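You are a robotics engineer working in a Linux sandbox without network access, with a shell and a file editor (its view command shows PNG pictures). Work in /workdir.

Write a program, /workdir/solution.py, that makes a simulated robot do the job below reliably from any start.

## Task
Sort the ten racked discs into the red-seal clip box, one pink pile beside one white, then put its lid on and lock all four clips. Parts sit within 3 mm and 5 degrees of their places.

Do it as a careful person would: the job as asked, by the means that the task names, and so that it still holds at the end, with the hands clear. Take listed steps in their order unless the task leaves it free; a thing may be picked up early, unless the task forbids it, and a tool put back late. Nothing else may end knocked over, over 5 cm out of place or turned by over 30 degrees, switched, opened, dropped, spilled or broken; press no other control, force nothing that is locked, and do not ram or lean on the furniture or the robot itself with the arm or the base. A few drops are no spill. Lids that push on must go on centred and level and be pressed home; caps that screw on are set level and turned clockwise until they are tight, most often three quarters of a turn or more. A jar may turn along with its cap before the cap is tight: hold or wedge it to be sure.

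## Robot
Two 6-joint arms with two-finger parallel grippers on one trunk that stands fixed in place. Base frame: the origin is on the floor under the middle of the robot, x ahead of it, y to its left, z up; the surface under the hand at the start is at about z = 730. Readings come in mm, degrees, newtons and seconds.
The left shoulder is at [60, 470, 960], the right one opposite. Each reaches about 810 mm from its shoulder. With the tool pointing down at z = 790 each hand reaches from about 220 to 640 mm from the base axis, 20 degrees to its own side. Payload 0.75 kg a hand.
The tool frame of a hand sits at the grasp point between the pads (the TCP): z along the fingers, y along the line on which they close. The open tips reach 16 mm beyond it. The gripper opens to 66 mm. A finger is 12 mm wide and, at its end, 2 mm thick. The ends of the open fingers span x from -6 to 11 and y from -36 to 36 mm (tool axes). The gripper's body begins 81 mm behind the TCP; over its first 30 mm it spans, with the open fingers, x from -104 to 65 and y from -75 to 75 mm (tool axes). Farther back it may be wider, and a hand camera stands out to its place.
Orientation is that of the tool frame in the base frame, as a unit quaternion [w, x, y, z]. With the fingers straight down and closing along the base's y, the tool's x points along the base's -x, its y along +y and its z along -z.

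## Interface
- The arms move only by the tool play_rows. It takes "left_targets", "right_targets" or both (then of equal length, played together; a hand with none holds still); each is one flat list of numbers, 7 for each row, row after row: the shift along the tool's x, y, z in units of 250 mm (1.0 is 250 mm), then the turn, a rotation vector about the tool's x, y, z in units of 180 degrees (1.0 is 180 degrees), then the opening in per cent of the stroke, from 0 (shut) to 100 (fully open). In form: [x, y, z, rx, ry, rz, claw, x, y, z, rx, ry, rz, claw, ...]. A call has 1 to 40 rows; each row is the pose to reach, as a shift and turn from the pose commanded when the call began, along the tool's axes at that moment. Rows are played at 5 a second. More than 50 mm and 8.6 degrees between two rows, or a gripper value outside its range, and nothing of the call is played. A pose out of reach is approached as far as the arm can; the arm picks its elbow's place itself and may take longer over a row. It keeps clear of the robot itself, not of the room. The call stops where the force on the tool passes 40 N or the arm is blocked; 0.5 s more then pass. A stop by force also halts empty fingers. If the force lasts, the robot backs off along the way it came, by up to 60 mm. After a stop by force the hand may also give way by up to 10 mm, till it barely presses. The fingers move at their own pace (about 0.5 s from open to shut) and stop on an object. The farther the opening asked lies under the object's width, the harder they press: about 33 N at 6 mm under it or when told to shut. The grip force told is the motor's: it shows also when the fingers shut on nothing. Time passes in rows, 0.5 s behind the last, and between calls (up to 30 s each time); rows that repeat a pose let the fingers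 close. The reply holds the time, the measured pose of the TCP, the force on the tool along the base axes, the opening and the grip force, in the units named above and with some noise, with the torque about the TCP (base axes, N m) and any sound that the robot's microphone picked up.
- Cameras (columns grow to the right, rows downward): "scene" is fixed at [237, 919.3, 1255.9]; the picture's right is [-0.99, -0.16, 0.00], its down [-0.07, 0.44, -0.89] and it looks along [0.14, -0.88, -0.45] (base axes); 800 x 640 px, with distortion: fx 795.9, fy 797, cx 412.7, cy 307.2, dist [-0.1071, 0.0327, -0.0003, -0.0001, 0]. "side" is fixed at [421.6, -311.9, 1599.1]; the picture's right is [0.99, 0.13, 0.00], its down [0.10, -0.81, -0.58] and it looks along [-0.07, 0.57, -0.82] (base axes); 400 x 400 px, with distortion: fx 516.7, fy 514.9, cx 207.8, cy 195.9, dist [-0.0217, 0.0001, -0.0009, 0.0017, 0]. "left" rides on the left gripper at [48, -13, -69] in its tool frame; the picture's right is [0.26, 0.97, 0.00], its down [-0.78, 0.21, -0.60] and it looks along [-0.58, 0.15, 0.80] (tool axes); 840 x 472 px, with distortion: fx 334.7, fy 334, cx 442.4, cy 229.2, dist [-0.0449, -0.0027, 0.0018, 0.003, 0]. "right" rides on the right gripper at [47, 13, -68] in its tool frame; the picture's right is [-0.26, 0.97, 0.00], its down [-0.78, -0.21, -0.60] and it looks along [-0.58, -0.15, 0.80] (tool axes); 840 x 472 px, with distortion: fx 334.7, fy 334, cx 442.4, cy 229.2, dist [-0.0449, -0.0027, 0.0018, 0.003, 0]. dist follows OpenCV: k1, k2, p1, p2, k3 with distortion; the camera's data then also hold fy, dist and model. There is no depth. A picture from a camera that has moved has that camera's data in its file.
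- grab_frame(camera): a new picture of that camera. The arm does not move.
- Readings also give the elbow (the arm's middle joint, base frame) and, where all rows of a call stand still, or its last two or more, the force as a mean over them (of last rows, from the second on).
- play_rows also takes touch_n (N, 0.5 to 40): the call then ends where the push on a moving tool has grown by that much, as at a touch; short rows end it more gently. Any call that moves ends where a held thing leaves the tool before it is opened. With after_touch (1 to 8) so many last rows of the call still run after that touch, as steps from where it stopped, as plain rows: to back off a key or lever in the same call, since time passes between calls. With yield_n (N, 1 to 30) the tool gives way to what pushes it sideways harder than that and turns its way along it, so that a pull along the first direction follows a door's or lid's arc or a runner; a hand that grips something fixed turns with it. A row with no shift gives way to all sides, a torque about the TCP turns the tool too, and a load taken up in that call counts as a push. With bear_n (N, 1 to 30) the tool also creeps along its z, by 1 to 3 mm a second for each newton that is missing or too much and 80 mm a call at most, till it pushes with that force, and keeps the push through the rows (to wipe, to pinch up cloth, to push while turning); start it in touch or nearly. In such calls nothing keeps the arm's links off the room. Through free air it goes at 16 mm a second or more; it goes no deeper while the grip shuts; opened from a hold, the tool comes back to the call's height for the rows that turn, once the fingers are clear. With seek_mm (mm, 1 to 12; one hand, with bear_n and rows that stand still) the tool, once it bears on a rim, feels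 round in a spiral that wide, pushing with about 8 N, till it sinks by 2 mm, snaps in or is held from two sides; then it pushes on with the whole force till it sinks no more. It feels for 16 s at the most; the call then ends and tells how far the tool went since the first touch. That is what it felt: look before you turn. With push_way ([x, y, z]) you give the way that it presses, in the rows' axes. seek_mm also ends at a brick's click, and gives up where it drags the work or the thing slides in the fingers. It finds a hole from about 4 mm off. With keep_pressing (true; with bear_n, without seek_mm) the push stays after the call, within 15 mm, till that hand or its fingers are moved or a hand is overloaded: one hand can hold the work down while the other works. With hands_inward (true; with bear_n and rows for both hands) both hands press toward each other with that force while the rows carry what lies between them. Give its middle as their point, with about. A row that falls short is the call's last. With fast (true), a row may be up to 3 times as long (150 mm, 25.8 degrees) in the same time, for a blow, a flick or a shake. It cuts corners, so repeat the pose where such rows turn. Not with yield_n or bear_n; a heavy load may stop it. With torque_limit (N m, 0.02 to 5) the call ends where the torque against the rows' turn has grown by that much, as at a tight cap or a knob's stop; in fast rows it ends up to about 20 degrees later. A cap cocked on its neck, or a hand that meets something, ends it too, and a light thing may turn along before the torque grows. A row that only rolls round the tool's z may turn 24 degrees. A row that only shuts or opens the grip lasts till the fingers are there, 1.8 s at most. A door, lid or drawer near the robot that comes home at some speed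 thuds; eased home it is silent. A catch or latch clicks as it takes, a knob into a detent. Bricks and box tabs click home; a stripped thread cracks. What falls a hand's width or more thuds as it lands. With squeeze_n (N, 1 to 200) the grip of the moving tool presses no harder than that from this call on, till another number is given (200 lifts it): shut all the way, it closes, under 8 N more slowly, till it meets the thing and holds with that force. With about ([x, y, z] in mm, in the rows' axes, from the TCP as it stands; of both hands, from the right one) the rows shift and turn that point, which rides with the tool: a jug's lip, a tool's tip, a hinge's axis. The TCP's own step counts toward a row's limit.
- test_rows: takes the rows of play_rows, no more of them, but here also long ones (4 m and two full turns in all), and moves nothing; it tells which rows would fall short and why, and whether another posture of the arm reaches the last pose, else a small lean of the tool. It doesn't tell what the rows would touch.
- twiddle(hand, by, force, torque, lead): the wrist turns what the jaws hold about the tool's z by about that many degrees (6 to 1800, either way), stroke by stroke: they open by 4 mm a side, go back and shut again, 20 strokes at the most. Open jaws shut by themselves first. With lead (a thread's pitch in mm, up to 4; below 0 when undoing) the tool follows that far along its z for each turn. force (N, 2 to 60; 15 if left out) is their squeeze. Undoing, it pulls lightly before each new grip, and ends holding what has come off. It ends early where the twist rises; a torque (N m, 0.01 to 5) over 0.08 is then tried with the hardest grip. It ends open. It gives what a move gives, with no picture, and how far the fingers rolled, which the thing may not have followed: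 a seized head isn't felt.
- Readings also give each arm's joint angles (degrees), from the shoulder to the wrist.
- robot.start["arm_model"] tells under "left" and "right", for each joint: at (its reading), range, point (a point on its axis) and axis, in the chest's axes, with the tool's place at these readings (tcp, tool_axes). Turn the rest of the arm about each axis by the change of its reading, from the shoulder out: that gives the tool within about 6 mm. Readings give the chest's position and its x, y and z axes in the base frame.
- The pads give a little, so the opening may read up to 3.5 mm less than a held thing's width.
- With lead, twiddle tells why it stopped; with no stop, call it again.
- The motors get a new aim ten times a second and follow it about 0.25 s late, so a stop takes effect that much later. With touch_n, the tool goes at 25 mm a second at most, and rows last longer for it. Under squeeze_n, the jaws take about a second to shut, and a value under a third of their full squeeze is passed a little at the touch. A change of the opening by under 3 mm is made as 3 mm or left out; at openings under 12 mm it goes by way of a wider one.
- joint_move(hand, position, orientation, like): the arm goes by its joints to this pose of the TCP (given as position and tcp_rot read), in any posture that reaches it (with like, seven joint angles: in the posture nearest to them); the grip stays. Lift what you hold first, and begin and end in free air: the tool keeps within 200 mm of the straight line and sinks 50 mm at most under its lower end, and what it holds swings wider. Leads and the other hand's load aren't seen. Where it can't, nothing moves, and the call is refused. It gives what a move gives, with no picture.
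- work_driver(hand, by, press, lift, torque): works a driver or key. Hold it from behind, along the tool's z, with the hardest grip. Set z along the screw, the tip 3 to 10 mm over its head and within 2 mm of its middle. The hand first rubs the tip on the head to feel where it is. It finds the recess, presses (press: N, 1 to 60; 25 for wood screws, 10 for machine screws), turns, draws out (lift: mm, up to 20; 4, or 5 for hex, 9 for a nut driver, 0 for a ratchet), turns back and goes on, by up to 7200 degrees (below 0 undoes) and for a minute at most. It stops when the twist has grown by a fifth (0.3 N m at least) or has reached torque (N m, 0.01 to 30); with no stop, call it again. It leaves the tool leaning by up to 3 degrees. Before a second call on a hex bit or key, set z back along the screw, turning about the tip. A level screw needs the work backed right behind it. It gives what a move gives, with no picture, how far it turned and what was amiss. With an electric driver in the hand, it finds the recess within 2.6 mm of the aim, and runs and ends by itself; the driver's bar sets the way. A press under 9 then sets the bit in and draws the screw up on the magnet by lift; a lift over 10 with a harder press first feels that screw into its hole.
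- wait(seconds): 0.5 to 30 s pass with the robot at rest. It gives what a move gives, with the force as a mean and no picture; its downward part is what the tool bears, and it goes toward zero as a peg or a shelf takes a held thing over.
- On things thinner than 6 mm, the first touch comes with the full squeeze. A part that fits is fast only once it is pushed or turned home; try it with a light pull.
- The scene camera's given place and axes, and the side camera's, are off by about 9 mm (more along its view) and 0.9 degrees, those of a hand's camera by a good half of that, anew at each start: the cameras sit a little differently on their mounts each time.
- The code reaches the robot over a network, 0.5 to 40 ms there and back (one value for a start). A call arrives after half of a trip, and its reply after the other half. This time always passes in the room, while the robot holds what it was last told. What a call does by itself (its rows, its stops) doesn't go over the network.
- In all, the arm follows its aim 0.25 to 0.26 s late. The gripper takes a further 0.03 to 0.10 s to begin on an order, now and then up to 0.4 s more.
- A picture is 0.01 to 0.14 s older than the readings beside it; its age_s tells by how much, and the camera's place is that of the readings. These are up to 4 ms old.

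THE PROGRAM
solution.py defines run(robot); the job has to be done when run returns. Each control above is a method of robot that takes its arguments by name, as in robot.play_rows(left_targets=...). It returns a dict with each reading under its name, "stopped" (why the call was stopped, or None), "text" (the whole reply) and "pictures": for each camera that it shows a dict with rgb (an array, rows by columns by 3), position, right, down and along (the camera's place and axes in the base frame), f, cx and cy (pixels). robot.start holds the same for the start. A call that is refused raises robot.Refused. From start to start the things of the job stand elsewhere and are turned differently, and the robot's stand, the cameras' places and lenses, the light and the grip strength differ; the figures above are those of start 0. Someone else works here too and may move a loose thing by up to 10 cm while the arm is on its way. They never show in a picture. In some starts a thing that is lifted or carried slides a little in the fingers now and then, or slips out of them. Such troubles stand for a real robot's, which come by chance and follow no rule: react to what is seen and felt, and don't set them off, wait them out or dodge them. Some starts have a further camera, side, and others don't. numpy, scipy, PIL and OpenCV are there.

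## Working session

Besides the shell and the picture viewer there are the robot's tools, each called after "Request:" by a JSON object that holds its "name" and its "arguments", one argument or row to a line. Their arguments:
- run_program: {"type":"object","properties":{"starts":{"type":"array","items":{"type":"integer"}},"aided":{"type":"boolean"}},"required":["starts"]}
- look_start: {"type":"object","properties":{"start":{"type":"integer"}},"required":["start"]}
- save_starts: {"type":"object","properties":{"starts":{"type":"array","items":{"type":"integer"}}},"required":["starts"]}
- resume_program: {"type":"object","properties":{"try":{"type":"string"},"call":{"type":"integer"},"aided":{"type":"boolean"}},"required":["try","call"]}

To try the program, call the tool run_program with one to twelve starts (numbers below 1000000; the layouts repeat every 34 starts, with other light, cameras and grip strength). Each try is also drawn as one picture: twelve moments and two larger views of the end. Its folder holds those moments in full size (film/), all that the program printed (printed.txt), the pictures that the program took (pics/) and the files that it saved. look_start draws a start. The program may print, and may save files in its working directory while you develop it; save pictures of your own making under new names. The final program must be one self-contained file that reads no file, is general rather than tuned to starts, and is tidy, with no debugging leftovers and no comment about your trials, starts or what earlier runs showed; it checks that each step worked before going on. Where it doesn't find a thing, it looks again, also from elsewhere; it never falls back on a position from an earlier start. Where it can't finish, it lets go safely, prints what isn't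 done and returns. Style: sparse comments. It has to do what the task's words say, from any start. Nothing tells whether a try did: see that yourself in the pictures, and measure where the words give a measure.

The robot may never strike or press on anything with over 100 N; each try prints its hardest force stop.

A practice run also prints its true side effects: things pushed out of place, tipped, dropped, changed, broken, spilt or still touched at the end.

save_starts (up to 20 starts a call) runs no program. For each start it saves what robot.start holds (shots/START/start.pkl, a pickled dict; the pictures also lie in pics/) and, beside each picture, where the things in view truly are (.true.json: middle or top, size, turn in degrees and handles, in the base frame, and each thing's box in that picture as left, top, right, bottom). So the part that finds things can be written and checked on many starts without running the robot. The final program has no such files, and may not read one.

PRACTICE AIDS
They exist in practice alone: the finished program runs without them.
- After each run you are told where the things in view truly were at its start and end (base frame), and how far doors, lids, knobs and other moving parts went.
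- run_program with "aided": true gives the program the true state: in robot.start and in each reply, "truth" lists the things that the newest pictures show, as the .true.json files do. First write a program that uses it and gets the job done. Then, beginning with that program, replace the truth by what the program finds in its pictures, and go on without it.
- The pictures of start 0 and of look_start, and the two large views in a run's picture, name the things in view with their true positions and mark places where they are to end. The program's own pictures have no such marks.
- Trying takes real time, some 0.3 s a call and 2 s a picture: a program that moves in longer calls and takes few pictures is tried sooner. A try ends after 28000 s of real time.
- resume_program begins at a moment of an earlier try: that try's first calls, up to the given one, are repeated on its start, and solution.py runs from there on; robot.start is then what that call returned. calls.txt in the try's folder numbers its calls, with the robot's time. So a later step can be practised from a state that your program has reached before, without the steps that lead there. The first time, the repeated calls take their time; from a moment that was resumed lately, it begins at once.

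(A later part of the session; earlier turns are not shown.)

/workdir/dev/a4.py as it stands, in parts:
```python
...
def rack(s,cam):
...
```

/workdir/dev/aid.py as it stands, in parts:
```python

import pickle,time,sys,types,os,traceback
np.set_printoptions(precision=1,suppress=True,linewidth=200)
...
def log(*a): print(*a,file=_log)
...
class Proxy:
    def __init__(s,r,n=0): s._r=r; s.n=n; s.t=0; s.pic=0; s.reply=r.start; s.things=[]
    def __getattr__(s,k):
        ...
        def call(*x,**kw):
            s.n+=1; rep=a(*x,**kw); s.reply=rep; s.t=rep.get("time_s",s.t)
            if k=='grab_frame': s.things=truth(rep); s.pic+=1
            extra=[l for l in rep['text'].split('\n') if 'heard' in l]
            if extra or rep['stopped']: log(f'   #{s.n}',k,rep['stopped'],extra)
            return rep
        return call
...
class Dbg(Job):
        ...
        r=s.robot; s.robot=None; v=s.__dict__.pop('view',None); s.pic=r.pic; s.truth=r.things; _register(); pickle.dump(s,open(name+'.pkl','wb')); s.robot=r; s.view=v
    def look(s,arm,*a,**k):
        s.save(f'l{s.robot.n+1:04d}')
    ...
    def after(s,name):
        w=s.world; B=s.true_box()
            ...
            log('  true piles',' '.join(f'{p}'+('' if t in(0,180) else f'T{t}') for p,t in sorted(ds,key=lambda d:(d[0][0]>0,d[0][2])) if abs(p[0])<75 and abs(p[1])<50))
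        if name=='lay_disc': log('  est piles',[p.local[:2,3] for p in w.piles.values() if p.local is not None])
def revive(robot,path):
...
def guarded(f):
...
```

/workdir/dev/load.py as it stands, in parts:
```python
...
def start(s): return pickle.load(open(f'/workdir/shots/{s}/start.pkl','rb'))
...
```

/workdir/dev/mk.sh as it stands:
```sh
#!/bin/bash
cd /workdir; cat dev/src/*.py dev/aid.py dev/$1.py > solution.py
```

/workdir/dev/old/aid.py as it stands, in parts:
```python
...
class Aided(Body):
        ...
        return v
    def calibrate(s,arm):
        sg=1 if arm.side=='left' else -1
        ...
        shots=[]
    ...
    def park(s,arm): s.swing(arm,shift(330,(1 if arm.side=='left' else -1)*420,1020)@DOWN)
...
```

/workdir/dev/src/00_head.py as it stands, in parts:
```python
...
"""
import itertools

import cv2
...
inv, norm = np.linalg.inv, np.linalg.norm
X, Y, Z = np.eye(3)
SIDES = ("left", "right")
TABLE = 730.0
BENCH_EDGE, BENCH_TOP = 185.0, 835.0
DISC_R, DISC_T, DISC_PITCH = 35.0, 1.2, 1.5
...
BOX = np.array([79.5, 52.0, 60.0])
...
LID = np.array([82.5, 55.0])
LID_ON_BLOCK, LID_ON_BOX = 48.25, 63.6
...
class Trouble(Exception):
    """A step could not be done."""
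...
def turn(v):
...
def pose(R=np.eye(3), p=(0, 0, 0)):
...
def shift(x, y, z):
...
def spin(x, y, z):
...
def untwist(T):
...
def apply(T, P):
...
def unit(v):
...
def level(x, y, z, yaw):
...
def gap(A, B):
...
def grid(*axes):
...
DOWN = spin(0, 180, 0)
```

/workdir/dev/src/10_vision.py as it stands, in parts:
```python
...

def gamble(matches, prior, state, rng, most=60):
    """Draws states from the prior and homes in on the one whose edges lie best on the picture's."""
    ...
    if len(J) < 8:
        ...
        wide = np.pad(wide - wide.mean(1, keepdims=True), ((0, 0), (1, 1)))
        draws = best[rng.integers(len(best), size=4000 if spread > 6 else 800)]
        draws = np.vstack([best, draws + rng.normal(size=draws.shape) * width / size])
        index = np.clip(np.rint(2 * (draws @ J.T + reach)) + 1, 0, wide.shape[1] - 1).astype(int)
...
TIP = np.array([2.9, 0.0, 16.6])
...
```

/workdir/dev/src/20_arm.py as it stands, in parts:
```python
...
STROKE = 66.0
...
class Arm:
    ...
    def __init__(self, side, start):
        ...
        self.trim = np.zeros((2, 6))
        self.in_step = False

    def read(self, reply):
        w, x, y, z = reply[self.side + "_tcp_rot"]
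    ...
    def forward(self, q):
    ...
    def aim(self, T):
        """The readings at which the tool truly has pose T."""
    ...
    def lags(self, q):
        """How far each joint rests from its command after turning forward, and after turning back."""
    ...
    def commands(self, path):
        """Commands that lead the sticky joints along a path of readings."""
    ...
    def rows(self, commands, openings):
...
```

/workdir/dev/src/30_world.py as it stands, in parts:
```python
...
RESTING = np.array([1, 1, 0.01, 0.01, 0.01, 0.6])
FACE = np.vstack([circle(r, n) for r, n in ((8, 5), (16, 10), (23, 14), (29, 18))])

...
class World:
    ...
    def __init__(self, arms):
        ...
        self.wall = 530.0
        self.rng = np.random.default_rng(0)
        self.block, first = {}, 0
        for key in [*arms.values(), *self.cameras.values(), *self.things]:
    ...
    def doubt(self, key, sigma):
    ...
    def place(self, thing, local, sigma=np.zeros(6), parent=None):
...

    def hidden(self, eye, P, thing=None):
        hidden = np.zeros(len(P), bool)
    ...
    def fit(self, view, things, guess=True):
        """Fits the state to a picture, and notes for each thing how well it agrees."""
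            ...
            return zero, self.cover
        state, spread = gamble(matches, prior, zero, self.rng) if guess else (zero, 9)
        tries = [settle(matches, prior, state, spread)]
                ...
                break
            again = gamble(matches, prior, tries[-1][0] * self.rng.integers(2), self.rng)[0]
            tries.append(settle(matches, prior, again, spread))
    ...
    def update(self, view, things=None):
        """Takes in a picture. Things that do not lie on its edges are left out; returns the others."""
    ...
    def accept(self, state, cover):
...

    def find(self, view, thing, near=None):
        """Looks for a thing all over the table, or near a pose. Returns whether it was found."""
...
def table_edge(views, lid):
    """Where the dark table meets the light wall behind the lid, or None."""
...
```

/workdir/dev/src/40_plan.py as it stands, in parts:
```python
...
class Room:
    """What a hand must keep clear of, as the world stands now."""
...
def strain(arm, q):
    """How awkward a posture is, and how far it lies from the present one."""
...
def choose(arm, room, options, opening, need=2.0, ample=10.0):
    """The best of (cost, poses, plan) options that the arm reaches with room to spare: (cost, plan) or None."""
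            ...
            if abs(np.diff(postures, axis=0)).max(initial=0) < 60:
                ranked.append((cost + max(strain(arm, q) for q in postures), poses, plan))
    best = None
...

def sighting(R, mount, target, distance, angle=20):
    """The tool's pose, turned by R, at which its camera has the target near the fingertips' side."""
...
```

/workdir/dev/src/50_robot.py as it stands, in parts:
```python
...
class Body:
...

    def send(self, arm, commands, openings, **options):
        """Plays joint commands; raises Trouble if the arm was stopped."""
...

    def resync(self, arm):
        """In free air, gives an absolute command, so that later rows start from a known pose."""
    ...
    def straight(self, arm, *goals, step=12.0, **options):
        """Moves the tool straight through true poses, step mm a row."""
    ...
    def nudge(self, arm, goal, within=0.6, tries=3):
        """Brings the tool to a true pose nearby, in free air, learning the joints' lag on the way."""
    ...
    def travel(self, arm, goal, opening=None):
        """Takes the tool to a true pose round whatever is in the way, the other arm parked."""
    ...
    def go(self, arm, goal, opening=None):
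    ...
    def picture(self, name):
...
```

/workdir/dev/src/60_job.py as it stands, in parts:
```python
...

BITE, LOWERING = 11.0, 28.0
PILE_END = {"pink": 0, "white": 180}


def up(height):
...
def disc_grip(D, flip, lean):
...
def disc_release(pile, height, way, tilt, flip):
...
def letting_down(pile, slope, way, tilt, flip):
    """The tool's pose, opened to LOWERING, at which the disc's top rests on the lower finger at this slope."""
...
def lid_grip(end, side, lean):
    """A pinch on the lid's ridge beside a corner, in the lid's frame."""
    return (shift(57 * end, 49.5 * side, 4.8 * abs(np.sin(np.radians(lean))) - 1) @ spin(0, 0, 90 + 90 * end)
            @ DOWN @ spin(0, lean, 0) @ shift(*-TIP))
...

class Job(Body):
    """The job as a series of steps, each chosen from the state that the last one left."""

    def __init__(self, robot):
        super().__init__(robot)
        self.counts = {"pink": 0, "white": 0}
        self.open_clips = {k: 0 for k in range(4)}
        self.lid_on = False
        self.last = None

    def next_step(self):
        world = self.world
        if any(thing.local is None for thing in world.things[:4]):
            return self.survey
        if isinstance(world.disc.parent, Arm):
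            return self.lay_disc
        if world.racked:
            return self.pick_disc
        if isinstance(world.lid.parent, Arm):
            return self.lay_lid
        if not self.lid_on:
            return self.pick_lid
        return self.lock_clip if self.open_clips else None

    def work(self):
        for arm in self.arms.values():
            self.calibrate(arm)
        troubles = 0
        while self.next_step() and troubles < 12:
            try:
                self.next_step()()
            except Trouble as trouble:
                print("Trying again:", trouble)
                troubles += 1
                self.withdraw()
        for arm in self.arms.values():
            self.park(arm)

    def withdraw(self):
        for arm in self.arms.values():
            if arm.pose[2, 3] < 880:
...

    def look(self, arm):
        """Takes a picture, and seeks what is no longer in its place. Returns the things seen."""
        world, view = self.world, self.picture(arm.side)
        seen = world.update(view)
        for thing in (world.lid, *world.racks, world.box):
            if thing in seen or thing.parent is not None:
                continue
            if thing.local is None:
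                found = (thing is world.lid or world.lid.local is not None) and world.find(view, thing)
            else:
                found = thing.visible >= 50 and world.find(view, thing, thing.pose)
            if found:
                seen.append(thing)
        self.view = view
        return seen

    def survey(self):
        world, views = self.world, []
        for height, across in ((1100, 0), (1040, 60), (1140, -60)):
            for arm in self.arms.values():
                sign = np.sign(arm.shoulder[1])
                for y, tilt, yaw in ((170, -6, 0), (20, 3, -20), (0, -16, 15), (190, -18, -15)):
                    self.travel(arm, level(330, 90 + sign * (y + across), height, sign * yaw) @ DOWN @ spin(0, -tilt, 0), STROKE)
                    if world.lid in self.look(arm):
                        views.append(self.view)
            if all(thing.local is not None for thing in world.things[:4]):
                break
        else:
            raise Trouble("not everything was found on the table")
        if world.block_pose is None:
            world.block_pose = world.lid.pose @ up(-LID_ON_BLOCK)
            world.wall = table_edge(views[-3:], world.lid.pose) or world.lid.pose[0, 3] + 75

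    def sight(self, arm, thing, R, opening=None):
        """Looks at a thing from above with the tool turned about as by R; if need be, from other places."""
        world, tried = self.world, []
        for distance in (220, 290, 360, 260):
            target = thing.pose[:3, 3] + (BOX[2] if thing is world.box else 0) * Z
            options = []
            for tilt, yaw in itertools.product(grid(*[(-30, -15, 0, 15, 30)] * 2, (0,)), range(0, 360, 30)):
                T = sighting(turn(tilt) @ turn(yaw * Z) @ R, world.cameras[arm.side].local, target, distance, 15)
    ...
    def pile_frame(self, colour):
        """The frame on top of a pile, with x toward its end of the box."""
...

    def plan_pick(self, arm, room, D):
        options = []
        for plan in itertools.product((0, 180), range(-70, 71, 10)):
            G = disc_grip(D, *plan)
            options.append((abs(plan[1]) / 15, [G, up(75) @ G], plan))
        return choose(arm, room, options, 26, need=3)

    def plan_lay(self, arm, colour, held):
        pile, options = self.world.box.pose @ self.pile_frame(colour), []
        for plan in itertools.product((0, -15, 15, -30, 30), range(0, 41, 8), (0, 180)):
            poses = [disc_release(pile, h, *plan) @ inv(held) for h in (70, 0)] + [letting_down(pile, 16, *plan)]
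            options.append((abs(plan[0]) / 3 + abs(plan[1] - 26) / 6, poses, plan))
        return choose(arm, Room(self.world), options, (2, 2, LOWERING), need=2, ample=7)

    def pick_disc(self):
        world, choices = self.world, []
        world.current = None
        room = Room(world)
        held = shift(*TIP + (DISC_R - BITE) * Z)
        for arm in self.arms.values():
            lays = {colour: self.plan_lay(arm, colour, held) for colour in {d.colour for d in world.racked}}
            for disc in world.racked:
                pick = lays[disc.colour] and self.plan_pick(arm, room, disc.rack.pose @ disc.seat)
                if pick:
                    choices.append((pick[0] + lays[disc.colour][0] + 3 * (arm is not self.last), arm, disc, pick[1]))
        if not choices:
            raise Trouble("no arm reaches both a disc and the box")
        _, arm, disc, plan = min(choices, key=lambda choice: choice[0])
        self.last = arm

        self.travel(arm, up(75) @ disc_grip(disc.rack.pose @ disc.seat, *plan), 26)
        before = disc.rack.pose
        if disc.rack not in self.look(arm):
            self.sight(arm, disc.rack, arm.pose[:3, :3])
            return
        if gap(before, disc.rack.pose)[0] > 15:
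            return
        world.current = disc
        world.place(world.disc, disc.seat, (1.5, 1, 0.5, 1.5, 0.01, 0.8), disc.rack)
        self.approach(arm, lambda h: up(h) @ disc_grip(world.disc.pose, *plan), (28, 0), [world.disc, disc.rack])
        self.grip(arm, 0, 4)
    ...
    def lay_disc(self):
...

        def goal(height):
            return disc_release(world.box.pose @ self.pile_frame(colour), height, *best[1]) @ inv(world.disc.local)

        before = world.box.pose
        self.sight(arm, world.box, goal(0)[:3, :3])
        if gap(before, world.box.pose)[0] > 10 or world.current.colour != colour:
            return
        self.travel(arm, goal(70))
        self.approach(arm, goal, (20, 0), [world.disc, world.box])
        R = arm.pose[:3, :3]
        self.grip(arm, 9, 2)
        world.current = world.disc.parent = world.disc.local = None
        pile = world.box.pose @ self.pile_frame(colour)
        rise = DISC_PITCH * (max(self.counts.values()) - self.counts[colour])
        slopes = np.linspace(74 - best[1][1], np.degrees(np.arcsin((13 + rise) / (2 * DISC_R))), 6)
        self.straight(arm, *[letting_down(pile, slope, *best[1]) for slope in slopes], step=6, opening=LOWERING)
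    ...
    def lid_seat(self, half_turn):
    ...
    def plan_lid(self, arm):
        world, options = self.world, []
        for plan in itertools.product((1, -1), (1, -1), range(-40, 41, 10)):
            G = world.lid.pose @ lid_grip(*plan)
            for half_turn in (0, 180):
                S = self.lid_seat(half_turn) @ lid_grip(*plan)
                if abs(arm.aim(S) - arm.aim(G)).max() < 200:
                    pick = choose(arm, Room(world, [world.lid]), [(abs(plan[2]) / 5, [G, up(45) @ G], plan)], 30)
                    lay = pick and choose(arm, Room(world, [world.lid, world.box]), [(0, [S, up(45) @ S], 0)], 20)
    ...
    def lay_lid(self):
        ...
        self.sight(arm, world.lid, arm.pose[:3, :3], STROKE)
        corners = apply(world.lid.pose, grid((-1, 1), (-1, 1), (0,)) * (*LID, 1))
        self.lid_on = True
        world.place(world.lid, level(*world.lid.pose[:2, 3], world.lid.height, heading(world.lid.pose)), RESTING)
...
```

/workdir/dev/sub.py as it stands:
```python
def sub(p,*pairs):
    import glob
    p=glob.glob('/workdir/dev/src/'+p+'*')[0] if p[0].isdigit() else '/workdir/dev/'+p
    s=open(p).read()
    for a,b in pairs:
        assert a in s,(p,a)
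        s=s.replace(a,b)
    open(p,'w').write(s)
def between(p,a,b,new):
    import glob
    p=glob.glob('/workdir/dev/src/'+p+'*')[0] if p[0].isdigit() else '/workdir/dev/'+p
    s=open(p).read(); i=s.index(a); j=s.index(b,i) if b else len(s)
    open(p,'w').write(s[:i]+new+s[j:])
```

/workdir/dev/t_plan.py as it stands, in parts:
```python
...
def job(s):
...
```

View /workdir/dev/m.png

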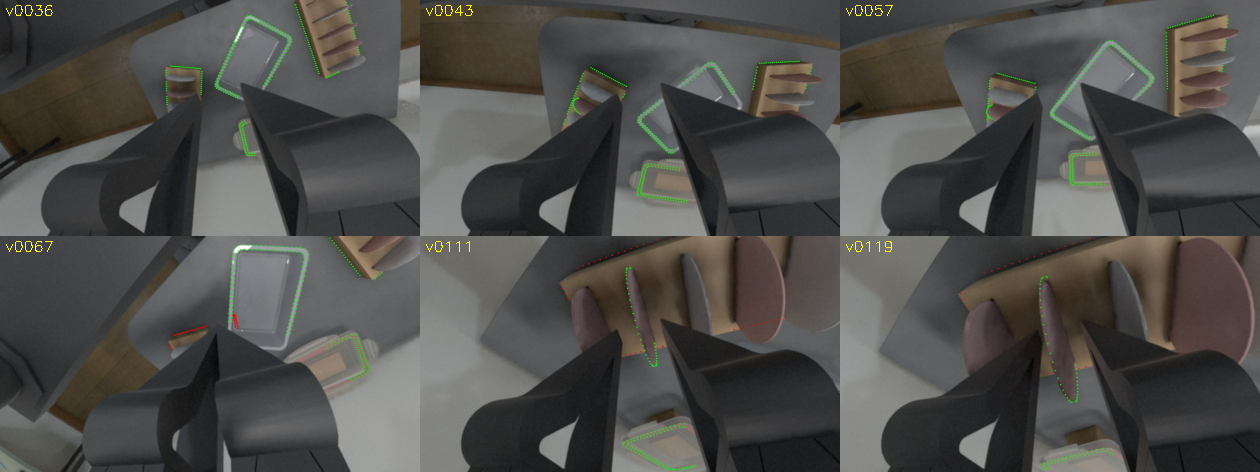

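```bash
cd /workdir; cat > /tmp/ed.py <<'EOF'
exec(open('/workdir/dev/sub.py').read())
sub('00',('X, Y, Z = np.eye(3)\n','X, Y, Z = np.eye(3)\nRNG = np.random.default_rng(0)\n'))
sub('10',('def gamble(matches, prior, state, rng, most=60):','def gamble(matches, prior, state, most=60):'),
 ('best[rng.integers(','best[RNG.integers('),('draws + rng.normal(','draws + RNG.normal('))
sub('30',('        self.rng = np.random.default_rng(0)\n',''),('gamble(matches, prior, zero, self.rng)','gamble(matches, prior, zero)'),
 ('tries[-1][0] * self.rng.integers(2), self.rng)[0]','tries[-1][0] * RNG.integers(2))[0]'))
sub('20',('        self.in_step = False\n','        self.in_step = False\n        self.whim = 0.0\n'))
sub('40',('''ranked.append((cost + max(strain(arm, q) for q in postures), poses, plan))''',
 '''cost += max(strain(arm, q) for q in postures) + arm.whim * RNG.random()
                ranked.append((cost, poses, plan))'''))
between('50','    def send(','    def resync','''    def send(self, arm, commands, openings, pressing=False, **options):
        """Plays joint commands; raises Trouble if the arm was stopped or fell short."""
        self.parked.discard(arm)
        reply = self.robot.play_rows(**{arm.side + "_targets": arm.rows(commands, openings)}, **options)
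        self.take(reply)
        arm.command, arm.asked = commands[-1], openings[-1]
        resting = arm.joints - arm.lags(arm.joints).mean(0)
        length, angle = gap(arm.forward(resting), arm.forward(arm.command))
        if reply["stopped"] or (not pressing and (length > 22 or angle > 7)):
            arm.command, arm.in_step = resting, False
            raise Trouble(f"the {arm.side} arm did not get there ({reply['stopped'] or 'it fell short'})")

''')
between('60','class Job(Body)','    def calibrate','''class Job(Body):
    """The job as a series of steps, each chosen from the state that the last one left."""

    def __init__(self, robot):
        super().__init__(robot)
        self.counts = {"pink": 0, "white": 0}
        self.open_clips = {k: 0 for k in range(4)}
        self.lid_on = False
        self.lost = True
        self.last = self.arms["left"]

    def next_step(self):
        world = self.world
        if self.lost:
            return self.survey
        if isinstance(world.disc.parent, Arm):
            return self.lay_disc
        if world.racked:
            return self.pick_disc
        if isinstance(world.lid.parent, Arm):
            return self.lay_lid
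        if not self.lid_on:
            return self.pick_lid
        return self.lock_clip if self.open_clips else None

    def progress(self):
        return sum(self.counts.values()) + self.lid_on - len(self.open_clips)

    def work(self):
        for arm in self.arms.values():
            self.calibrate(arm)
        best, idle = self.progress(), 0
        while self.next_step() and idle < 14:
            try:
                self.next_step()()
            except Trouble as trouble:
                print("Trying again:", trouble)
                self.withdraw()
            idle = 0 if self.progress() > best else idle + 1
            best = max(best, self.progress())
            for arm in self.arms.values():
                arm.whim = 1.5 * max(idle - 2, 0)
        for arm in self.arms.values():
            self.park(arm)

    def withdraw(self):
        world = self.world
        for arm in self.arms.values():
            if arm.pose[2, 3] < 880:
                with contextlib.suppress(Trouble):
                    self.straight(arm, up(50) @ arm.pose, step=10)
        if not isinstance(world.disc.parent, Arm):
            world.drop_disc()

    # Finding things

''')
sub('00',('import itertools\n','import contextlib\nimport itertools\n'))
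sub('30',('''    def hidden(self, eye''','''    def drop_disc(self):
        self.current = self.disc.parent = self.disc.local = None

    def hidden(self, eye'''))
between('60','    def look(','    # Discs','''    def look(self, arm):
        """Takes a picture, and seeks what is no longer in its place. Returns the things seen."""
        world, view = self.world, self.picture(arm.side)
        held = self.held(arm)
        if held:
            world.doubt(held, 0.1 * SLIDING[held.kind])
        seen = world.update(view)
        if held and held not in seen and world.follow_slide(view, held):
            seen.append(held)
        for thing in (world.lid, *world.racks, world.box):
            if thing in seen or thing.parent is not None:
                continue
            if thing.local is None:
                found = (thing is world.lid or world.lid.local is not None) and world.find(view, thing)
            else:
                found = (thing.visible >= 50 or self.lost) and world.find(view, thing, thing.pose)
            if found:
                seen.append(thing)
        self.view = view
        return seen

    def viewpoint(self, arm, target, distance, R, opening, tried=()):
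        """A free pose, turned about as by R, from which the hand's camera looks down on the target."""
        options = []
        for tilt, yaw in itertools.product(grid(*[(-30, -15, 0, 15, 30)] * 2, (0,)), range(0, 360, 30)):
            T = sighting(turn(tilt) @ turn(yaw * Z) @ R, self.world.cameras[arm.side].local, target, distance, 15)
            slant = np.degrees(np.arccos(np.clip(-T[2, 2], -1, 1)))
            cost = norm(tilt) / 10 + min(yaw, 360 - yaw) / 10 + max(slant - 15, 0) / 4
            options.append((cost + 15 * sum(gap(T, old)[1] < 45 for old in tried), [T], T))
        best = choose(arm, self.room(arm), options, max(arm.opening, opening or 0), need=8, ample=20)
        return best and best[1]

    def survey(self):
        """Looks over the whole table with both hands."""
        world, views, seen = self.world, [], set()
        wanted = {thing for thing in world.things[:4] if thing.parent is None}
        for distance, yaw in ((420, 0), (360, 30), (450, -30)):
            for side, x, y in SURVEY:
                arm = self.arms[side]
                opening = None if self.held(arm) else STROKE
                T = self.viewpoint(arm, (x, y, TABLE), distance, turn(yaw * Z) @ DOWN[:3, :3], opening)
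                if T is not None:
                    self.travel(arm, T, opening)
                    now = self.look(arm)
                    seen.update(now)
                    views += [self.view] * (world.lid in now)
            if wanted <= seen:
                break
        else:
            raise Trouble("not everything was found on the table")
        self.lost = False
        if world.block_pose is None:
            world.block_pose = world.lid.pose @ up(-LID_ON_BLOCK)
            world.wall = table_edge(views, world.lid.pose) or world.lid.pose[0, 3] + 75

    def sight(self, arm, thing, R, opening=None):
        """Looks at a thing from above with the tool turned about as by R; if need be, from other places."""
        tried = []
        for distance in (220, 290, 360, 260):
            target = thing.pose[:3, 3] + (BOX[2] if thing is self.world.box else 0) * Z
            T = self.viewpoint(arm, target, distance, R, opening, tried)
            if T is not None:
                tried.append(T)
                self.travel(arm, T, opening)
                seen = self.look(arm)
                if thing in seen and thing.count >= 35:
                    return seen
        self.lost = True
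        raise Trouble(f"the {thing.kind} is not where it was")

    def arrive(self, arm, goal, thing, opening=None, signs=()):
        """Travels to goal(), over a thing, and makes sure that the thing is still there."""
        aimed = goal()
        self.travel(arm, aimed, opening)
        if not {thing, *signs} & set(self.look(arm)):
            self.sight(arm, thing, aimed[:3, :3])
            if gap(aimed, goal())[0] < 15:
                self.travel(arm, goal())
                self.look(arm)
        if gap(aimed, goal())[0] >= 15:
            raise Trouble(f"the {thing.kind} has moved")

    def approach(self, arm, goal, heights, wanted=()):
        """Comes down to goal(0) in stages, and corrects the aim from a picture at each."""
        for height in heights:
            self.straight(arm, goal(height), step=10)
            self.nudge(arm, goal(height), within=1.2, tries=2)
            aimed, seen = goal(height), self.look(arm)
            if wanted and not set(wanted) & set(seen):
                raise Trouble(f"the {wanted[0].kind} was lost from sight")
            if gap(aimed, goal(height))[0] > 8:
                raise Trouble("the aim has shifted")
        self.nudge(arm, goal(heights[-1]))

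''')
sub('60',('BITE, LOWERING = 11.0, 28.0\n','''BITE, LOWERING = 11.0, 28.0
SURVEY = (("left", 430, 230), ("left", 440, 60), ("left", 360, 20), ("left", 360, 200),
          ("right", 430, -70), ("right", 400, 50))
'''))
sub('30',('FACE = np','SLIDING = {"disc": np.array([7, 0.2, 6, 0.3, 0, 0.3]), "lid": np.array([4, 4, 4, 4, 4, 3])}\nFACE = np'),
('''    def find(self, view, thing''','''    def follow_slide(self, view, thing):
        """Seeks a held thing that may have slid in the fingers. Returns whether it was found."""
        before = self.cover.copy()
        self.doubt(thing, SLIDING[thing.kind])
        state, cover = self.fit(view, [thing])
        found = thing.share > 0.62 and thing.count >= 14
        self.cover = before
        if found:
            self.accept(state, cover)
        return found

    def find(self, view, thing'''))
between('60','    def plan_pick(','    # Lid','''    def plan_pick(self, arm, room, D):
        options = []
        for plan in itertools.product((0, 180), range(-70, 71, 10)):
            G = disc_grip(D, *plan)
            options.append((abs(plan[1]) / 15, [G, up(75) @ G], plan))
        return choose(arm, room, options, PICKING, need=3)

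    def plan_lay(self, arm, colour, held):
        pile, options = self.world.box.pose @ self.pile_frame(colour), []
        for plan in itertools.product((0, -15, 15, -30, 30), range(0, 41, 8), (0, 180)):
            poses = [disc_release(pile, h, *plan) @ inv(held) for h in (75, 0)] + [letting_down(pile, 16, *plan)]
            options.append((abs(plan[0]) / 3 + abs(plan[1] - 26) / 6, poses, plan))
        return choose(arm, Room(self.world), options, (2, 2, LOWERING), need=2, ample=7)

    def choose_disc(self):
        world, choices, room = self.world, [], Room(self.world)
        lays = {(arm, colour): self.plan_lay(arm, colour, shift(*TIP + (DISC_R - BITE) * Z))
                for arm in self.arms.values() for colour in self.counts}
        for arm, disc in itertools.product(self.arms.values(), world.racked):
            pick, lay = self.plan_pick(arm, room, disc.rack.pose @ disc.seat), lays[arm, disc.colour]
            if pick:
                choices.append((pick[0] + (lay[0] if lay else 30) + 4 * (arm is not self.last), arm, disc, pick[1]))
        if not choices:
            raise Trouble("no arm reaches a disc")
        return min(choices, key=lambda choice: choice[0])[1:]

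    def take_disc(self, arm):
        self.grip(arm, 0, 4)
        centre = (inv(arm.pose) @ self.world.disc.pose)[:3, 3] * (1, 0, 1)
        self.world.place(self.world.disc, shift(*centre), (1.5, 0.4, 1.0, 0.6, 0.01, 0.6), arm)

    def pick_disc(self):
        world = self.world
        arm, disc, plan = self.choose_disc()
        self.last, world.current = arm, disc
        world.place(world.disc, disc.seat, (1.5, 1, 0.5, 1.5, 0.01, 0.8), disc.rack)

        def goal(height=75):
            return up(height) @ disc_grip(world.disc.pose, *plan)

        self.arrive(arm, goal, disc.rack, PICKING, [world.disc])
        self.approach(arm, goal, (28, 0), [world.disc, disc.rack])
        self.take_disc(arm)
        world.racked.remove(disc)
        self.straight(arm, up(30) @ arm.pose, step=7, rest=0)
        self.straight(arm, up(45) @ arm.pose, step=20, rest=2)
        if world.disc not in self.look(arm) and arm.opening < 0.1:
            world.racked.append(disc)
            world.drop_disc()
            raise Trouble("the fingers came up empty")

    def hand_over(self, giver):
        """Passes the disc to the other hand, in the air between the two."""
        world, choices = self.world, []
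        taker = next(arm for arm in self.arms.values() if arm is not giver)
        sign, room = np.sign(giver.shoulder[1]), Room(world)
        held = shift(*world.disc.local[:3, 3])
        for y, yaw in itertools.product((-40, 0, 40), (-15, 0, 15)):
            centre = level(360, y, 930, 90 + yaw)
            gives = [(0, [T], T) for T in (centre @ spin(0, 60 * sign, 0) @ spin(0, 0, flip) @ DOWN @ inv(held)
                                           for flip in (0, 180))]
            takes = [(0, [G, G @ up(-70)], G) for G in (disc_grip(centre, 0, -60 * sign),
                                                        disc_grip(centre, 180, 60 * sign))]
            give, take = choose(giver, room, gives, 26), choose(taker, room, takes, 30)
            if give and take:
                choices.append((give[0] + take[0], give[1], take[1]))
        if not choices:
            raise Trouble("the hands cannot meet")
        _, give, take = min(choices, key=lambda choice: choice[0])
        grip = inv(give @ world.disc.local) @ take
        self.travel(giver, give)
        self.look(giver)

        def goal(back):
            return world.disc.pose @ grip @ up(-back)

        self.go(taker, goal(70), 30)
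        self.look(taker)
        self.approach(taker, goal, (30, 0), [world.disc])
        self.take_disc(taker)
        self.grip(giver, 26)
        self.straight(giver, giver.pose @ up(-60), step=12)
        self.look(taker)

    def lay_disc(self):
        world = self.world
        arm, colour = world.disc.parent, world.current.colour
        best = self.plan_lay(arm, colour, world.disc.local)
        if not best:
            return self.hand_over(arm)

        def goal(height=75):
            return disc_release(world.box.pose @ self.pile_frame(colour), height, *best[1]) @ inv(world.disc.local)

        self.arrive(arm, goal, world.box)
        if world.current.colour != colour:
            return
        self.approach(arm, goal, (20, 0))
        R = arm.pose[:3, :3]
        self.grip(arm, 9, 2)
        world.drop_disc()
        pile = world.box.pose @ self.pile_frame(colour)
        rise = DISC_PITCH * (max(self.counts.values()) - self.counts[colour])
        world.place(world.piles[colour], self.pile_frame(colour) @ up(DISC_T / 2) @ spin(90, 0, 0),
                    (3, 0.2, 3, 0.2, 0.01, 0.2), world.box)
        self.counts[colour] += 1
        slopes = np.linspace(74 - best[1][1], np.degrees(np.arcsin((13 + rise) / (2 * DISC_R))), 6)
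        self.straight(arm, *[letting_down(pile, slope, *best[1]) for slope in slopes], step=6, opening=LOWERING)
        back = arm.pose @ up(-14)
        self.straight(arm, back, step=5, rest=0)
        self.straight(arm, up(60) @ back, step=20)
        self.sight(arm, world.box, R, STROKE)

''')
sub('60',('BITE, LOWERING = 11.0, 28.0','BITE, PICKING, LOWERING = 11.0, 20.0, 28.0'))
sub('aid.py',("""            extra=[l for l in rep['text'].split('\\n') if 'heard' in l]
""","""            extra=[l[:200] for l in rep['text'].split('\\n') if 'heard' in l or re.sub(r'[-\\d.]+','',l)[:25] not in s.known]
            s.known|={re.sub(r'[-\\d.]+','',l)[:25] for l in extra}
"""),("s.reply=r.start; s.things=[]","s.reply=r.start; s.things=[]; s.known={re.sub(r'[-\\d.]+','',l)[:25] for l in r.start['text'].split('\\n')}"),("import pickle,","import re,pickle,"))
EOF
python3 /tmp/ed.py; cat dev/load.py; cat dev/t_plan.py; cat dev/t_wall.py
```

```text
import glob,pickle,json,time,sys
for _f in sorted(glob.glob('/workdir/dev/src/*.py')): exec(compile(open(_f).read(),_f,'exec'))
np.set_printoptions(precision=2,suppress=True,linewidth=170)
def start(s): return pickle.load(open(f'/workdir/shots/{s}/start.pkl','rb'))
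def layout(s):
    th={}
    for f in glob.glob(f'/workdir/shots/{s%34}/pics/*.true.json'):
        for t in json.load(open(f))['things']: th[(t['name'],tuple(t['centre']))]=t
    th=list(th.values()); o={}
    for k,n,z in(('box','red-seal clip box',TABLE),('lid','red-seal lid',TABLE+LID_ON_BLOCK)):
        t=[t for t in th if t['name']==n][0]; o[k]=level(*t['centre'][:2],z,t['yaw'])
    ds=[t for t in th if t['name']=='greeting disc']; ds.sort(key=lambda t:-t['centre'][1])
    o['racks']=[level(*np.mean([t['centre'][:2] for t in g],0),TABLE,g[0]['yaw']) for g in(ds[:5],ds[5:])]
    return o
def perr(T,U): return np.r_[T[:2,3]-U[:2,3],(heading(T)-heading(U)+90)%180-90]
exec(open('/workdir/dev/load.py').read())
class R: pass
def job(s):
    r=R(); r.start=start(s); j=Job(r); L=layout(s); w=j.world
    w.place(w.box,L['box']); w.place(w.lid,L['lid'])
    for a,b in zip(w.racks,L['racks']): w.place(a,b)
    w.block_pose=w.lid.pose@up(-LID_ON_BLOCK); w.wall=w.lid.pose[0,3]+185
    return j
if __name__=='__main__':
  for s in range(34):
    t=time.time(); j=job(s); w=j.world; held=shift(*TIP+(DISC_R-BITE)*Z); room=Room(w)
    o=f'{s:2d} '
    lay={}
    for h,a in j.arms.items():
        lay[h]=[j.plan_lay(a,c,held) for c in('pink','white')]
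        o+=h[0]+':'+' '.join('   -----  ' if not l else f'{l[0]:3.0f}/{l[1][0]:3d},{l[1][1]:2d}' for l in lay[h])+' '
    for d in w.racked:
        p={h:j.plan_pick(a,room,d.rack.pose@d.seat) for h,a in j.arms.items()}
        ok=[(p[h][0]+max(l[0] for l in lay[h]),h) for h in SIDES if p[h] and all(lay[h])]
        o+=f'{min(ok)[1][0]}{min(ok)[0]:<3.0f}' if ok else ('!'+''.join(h[0] for h in SIDES if p[h])).ljust(4)
    w.racked=[]
    op=[x for a in j.arms.values() for x in j.plan_lid(a)]
    b=min(op,key=lambda x:x[0]) if op else None
    print(o,'lid',b and (round(b[0]),b[1].side[0],b[2]),f'{time.time()-t:.1f}s',flush=True)
exec(open('/workdir/dev/t_plan.py').read().split("if __name__")[0])
for s in range(34):
    j=job(s); w=j.world; o=f'{s:2d} lid {w.lid.pose[0,3]:.0f}'
    ds=[(d.rack.pose@d.seat) for d in w.racked]
    far=max(D[0,3]+75*abs(D[0,1]) for D in ds); near=min(D[0,3]-75*abs(D[0,1]) for D in ds)
    o+=f' palm {near:.0f}..{far:.0f} '
    for name in j.fixed:
        v=View(name,j.robot.start['pictures'][name]); w.predict(v); t=time.time(); seen=w.update(v)
        e=table_edge([v],w.lid.pose)
        o+=f' | {name} '+' '.join(f'{t.kind[0]}{t.count}/{t.share:.1f}' for t in w.things[:4])+f' wall {e and round(e)} d={e and round(e-far)}'
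    print(o,flush=True)
```

```bash
cd /workdir; cat > /tmp/a.py <<'EOF'
exec(open('/workdir/dev/t_plan.py').read().split("if __name__")[0])
j=job(1); w=j.world
for side,x,y in SURVEY:
    a=j.arms[side]; t=time.time(); T=j.viewpoint(a,(x,y,TABLE),420,DOWN[:3,:3],66); print(side,x,y,T[:3,3],T[:3,2],a.aim(T),round(time.time()-t,2))
class Stop(Exception): pass
def tr(arm,T,*a): print('give',T[:3,3],T[:3,2],T[:3,0],arm.aim(T)); arm.joints=arm.aim(T)
def go(arm,T,*a): print('take',T[:3,3],T[:3,2],T[:3,0],arm.aim(T)); raise Stop()
j.travel=tr; j.go=go; j.look=lambda a:[]
for s in SIDES:
    w.current=w.racked[0]; w.place(w.disc,shift(*TIP+24*Z),parent=j.arms[s])
    try: j.hand_over(j.arms[s])
    except Stop: pass
EOF
python3 /tmp/a.py; python3 dev/t_wall.py 2>&1 | cut -c1-30 | paste - - - 
```

```text
left 430 230 [ 368.84  230.   1065.87] [ 0.  0. -1.] [-37.85  17.42  69.87   0.    92.71 -37.85] 0.04
left 440 60 [ 378.84  146.93 1054.43] [ 0.   -0.26 -0.97] [-40.4   22.86  66.01 -11.5   81.45 -39.65] 0.03
left 360 20 [ 298.84  106.93 1054.43] [ 0.   -0.26 -0.97] [-52.5   17.61  73.12  -9.29  77.43 -51.42] 0.03
left 360 200 [ 298.84  200.   1065.87] [ 0.  0. -1.] [-48.5   11.44  77.37   0.    91.19 -48.5 ] 0.03
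right 430 -70 [ 284.09  -70.   1039.08] [ 0.26  0.   -0.97] [ 66.68  26.29  64.06 -13.83  83.78  67.47] 0.03
right 400 50 [ 339.06  -37.05 1054.86] [ 0.    0.26 -0.97] [53.78 34.82 48.08  8.83 84.96 53.94] 0.03
give [360.    36.61 947.79] [-0.   -0.87 -0.5 ] [-0.   -0.5   0.87] [-40.94  30.31  95.64 -83.75  41.16 -68.31]
take [360.   -97.23 982.79] [ 0.    0.87 -0.5 ] [0.   0.5  0.87] [ 33.61  20.78 102.15  77.56  47.61  71.17]
give [360.   -76.61 947.79] [ 0.    0.87 -0.5 ] [0.   0.5  0.87] [ 36.26  26.52 101.74  83.83  44.62  64.35]
take [360.    57.23 982.79] [-0.   -0.87 -0.5 ] [-0.   -0.5   0.87] [-38.61  24.59  96.56 -77.64  43.85 -74.85]
 0 lid 564 palm 252..627  | sc	 1 lid 547 palm 276..597  | sc	 2 lid 577 palm 345..638  | sc
 3 lid 598 palm 283..603  | sc	 4 lid 511 palm 164..548  | sc	 5 lid 499 palm 164..485  | sc
 6 lid 473 palm 217..583  | sc	 7 lid 457 palm 170..546  | sc	 8 lid 507 palm 167..504  | sc
 9 lid 493 palm 154..542  | sc	10 lid 555 palm 252..561  | sc	11 lid 542 palm 222..653  | sc
12 lid 562 palm 245..539  | sc	13 lid 476 palm 198..538  | sc	14 lid 514 palm 179..543  | sc
15 lid 512 palm 162..550  | sc	16 lid 511 palm 169..543  | sc	17 lid 493 palm 186..478  | sc
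18 lid 585 palm 269..568  | sc	19 lid 494 palm 148..595  | sc	20 lid 487 palm 221..570  | sc
21 lid 489 palm 271..553  | sc	22 lid 489 palm 175..569  | sc	23 lid 481 palm 208..522  | sc
24 lid 484 palm 170..531  | sc	25 lid 503 palm 184..507  | sc	26 lid 513 palm 183..591  | sc
27 lid 573 palm 324..665  | sc	28 lid 530 palm 221..599  | sc	29 lid 585 palm 337..629  | sc
30 lid 558 palm 259..571  | sc	31 lid 505 palm 219..573  | sc	32 lid 450 palm 185..479  | sc
33 lid 496 palm 181..508  | sc		
```

```bash
cd /workdir; cat > /tmp/ed.py <<'EOF'
exec(open('/workdir/dev/sub.py').read())
between('40','def sighting(',None,'''def sighting(R, mount, target, distance, aside):
    """The tool's pose, turned by R, at which its camera sees the target clear of the fingers."""
    return pose(R, target - R @ (mount[:3, 3] * (1, 0, 1) + distance * unit(np.array([-0.27, aside, 1]))))
''')
sub('60',('''        options = []
        for tilt, yaw in itertools.product(grid(*[(-30, -15, 0, 15, 30)] * 2, (0,)), range(0, 360, 30)):
            T = sighting(turn(tilt) @ turn(yaw * Z) @ R, self.world.cameras[arm.side].local, target, distance, 15)
''','''        world, options = self.world, []
        aside = -0.6 * np.sign(world.lid.local[1, 3]) if world.lid.parent is arm else 0
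        for tilt, yaw in itertools.product(grid(*[(-30, -15, 0, 15, 30)] * 2, (0,)), range(0, 360, 30)):
            T = sighting(turn(tilt) @ turn(yaw * Z) @ R, world.cameras[arm.side].local, target, distance, aside)
'''),
('4.8 * abs(np.sin(np.radians(lean))) - 1)','4.8 * abs(np.sin(np.radians(lean))) - 0.4)'),
('''        def goal(height):
            return up(height) @ world.lid.pose @ lid_grip(*plan)

        before = world.lid.pose
        self.sight(arm, world.lid, goal(0)[:3, :3], 30)
        if gap(before, world.lid.pose)[0] > 10:
            return
        self.travel(arm, goal(45), 30)
        self.approach(arm, goal, (35, 10), [world.lid])
        self.straight(arm, goal(0), step=4, rest=2)
        self.grip(arm, 0, 4)
        if not 6 < arm.opening < 14:
            self.grip(arm, 30)
            raise Trouble("the fingers missed the lid's ridge")
''','''        def goal(height=50):
            return up(height) @ world.lid.pose @ lid_grip(*plan)

        self.arrive(arm, goal, world.lid, 22)
        self.approach(arm, goal, (22, 7), [world.lid])
        self.straight(arm, goal(-self.misses), step=3, rest=2)
        self.grip(arm, 0, 4)
        if not 7 < arm.opening < 13:
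            self.misses = (self.misses + 1) % 3
            self.grip(arm, 22)
            raise Trouble("the fingers missed the lid's ridge")
'''),
('        self.lost = True\n        self.last','        self.misses = 0\n        self.lost = True\n        self.last'),
('[G, up(45) @ G], plan)], 30)','[G, up(50) @ G], plan)], 22)'),
('''        corners = apply(world.lid.pose, grid((-1, 1), (-1, 1), (0,)) * (*LID, 1))
''','''        self.seat_error = untwist(inv(self.lid_seat(half_turn)) @ world.lid.pose)
'''))
sub('aid.py',("        if name=='lay_disc': log('  est","""        if name in('pick_lid','lay_lid'): log('  ',getattr(s,'seat_error',''),[(t['name'][9:],t['centre'],t['yaw'],t['tilt']) for t in s.robot.things if t['name'].startswith('red-seal')])
        if name=='lay_disc': log('  est"""),("    most=4;","    most=7;"))
EOF
python3 /tmp/ed.py; cat > dev/discs.py <<'EOF'
def run(robot):
    j=Dbg(Proxy(robot)); j.stop_at='lock_clip'; guarded(j.work)
EOF
dev/mk.sh discs; python3 -c "import solution"
```

```text
(no output)
```

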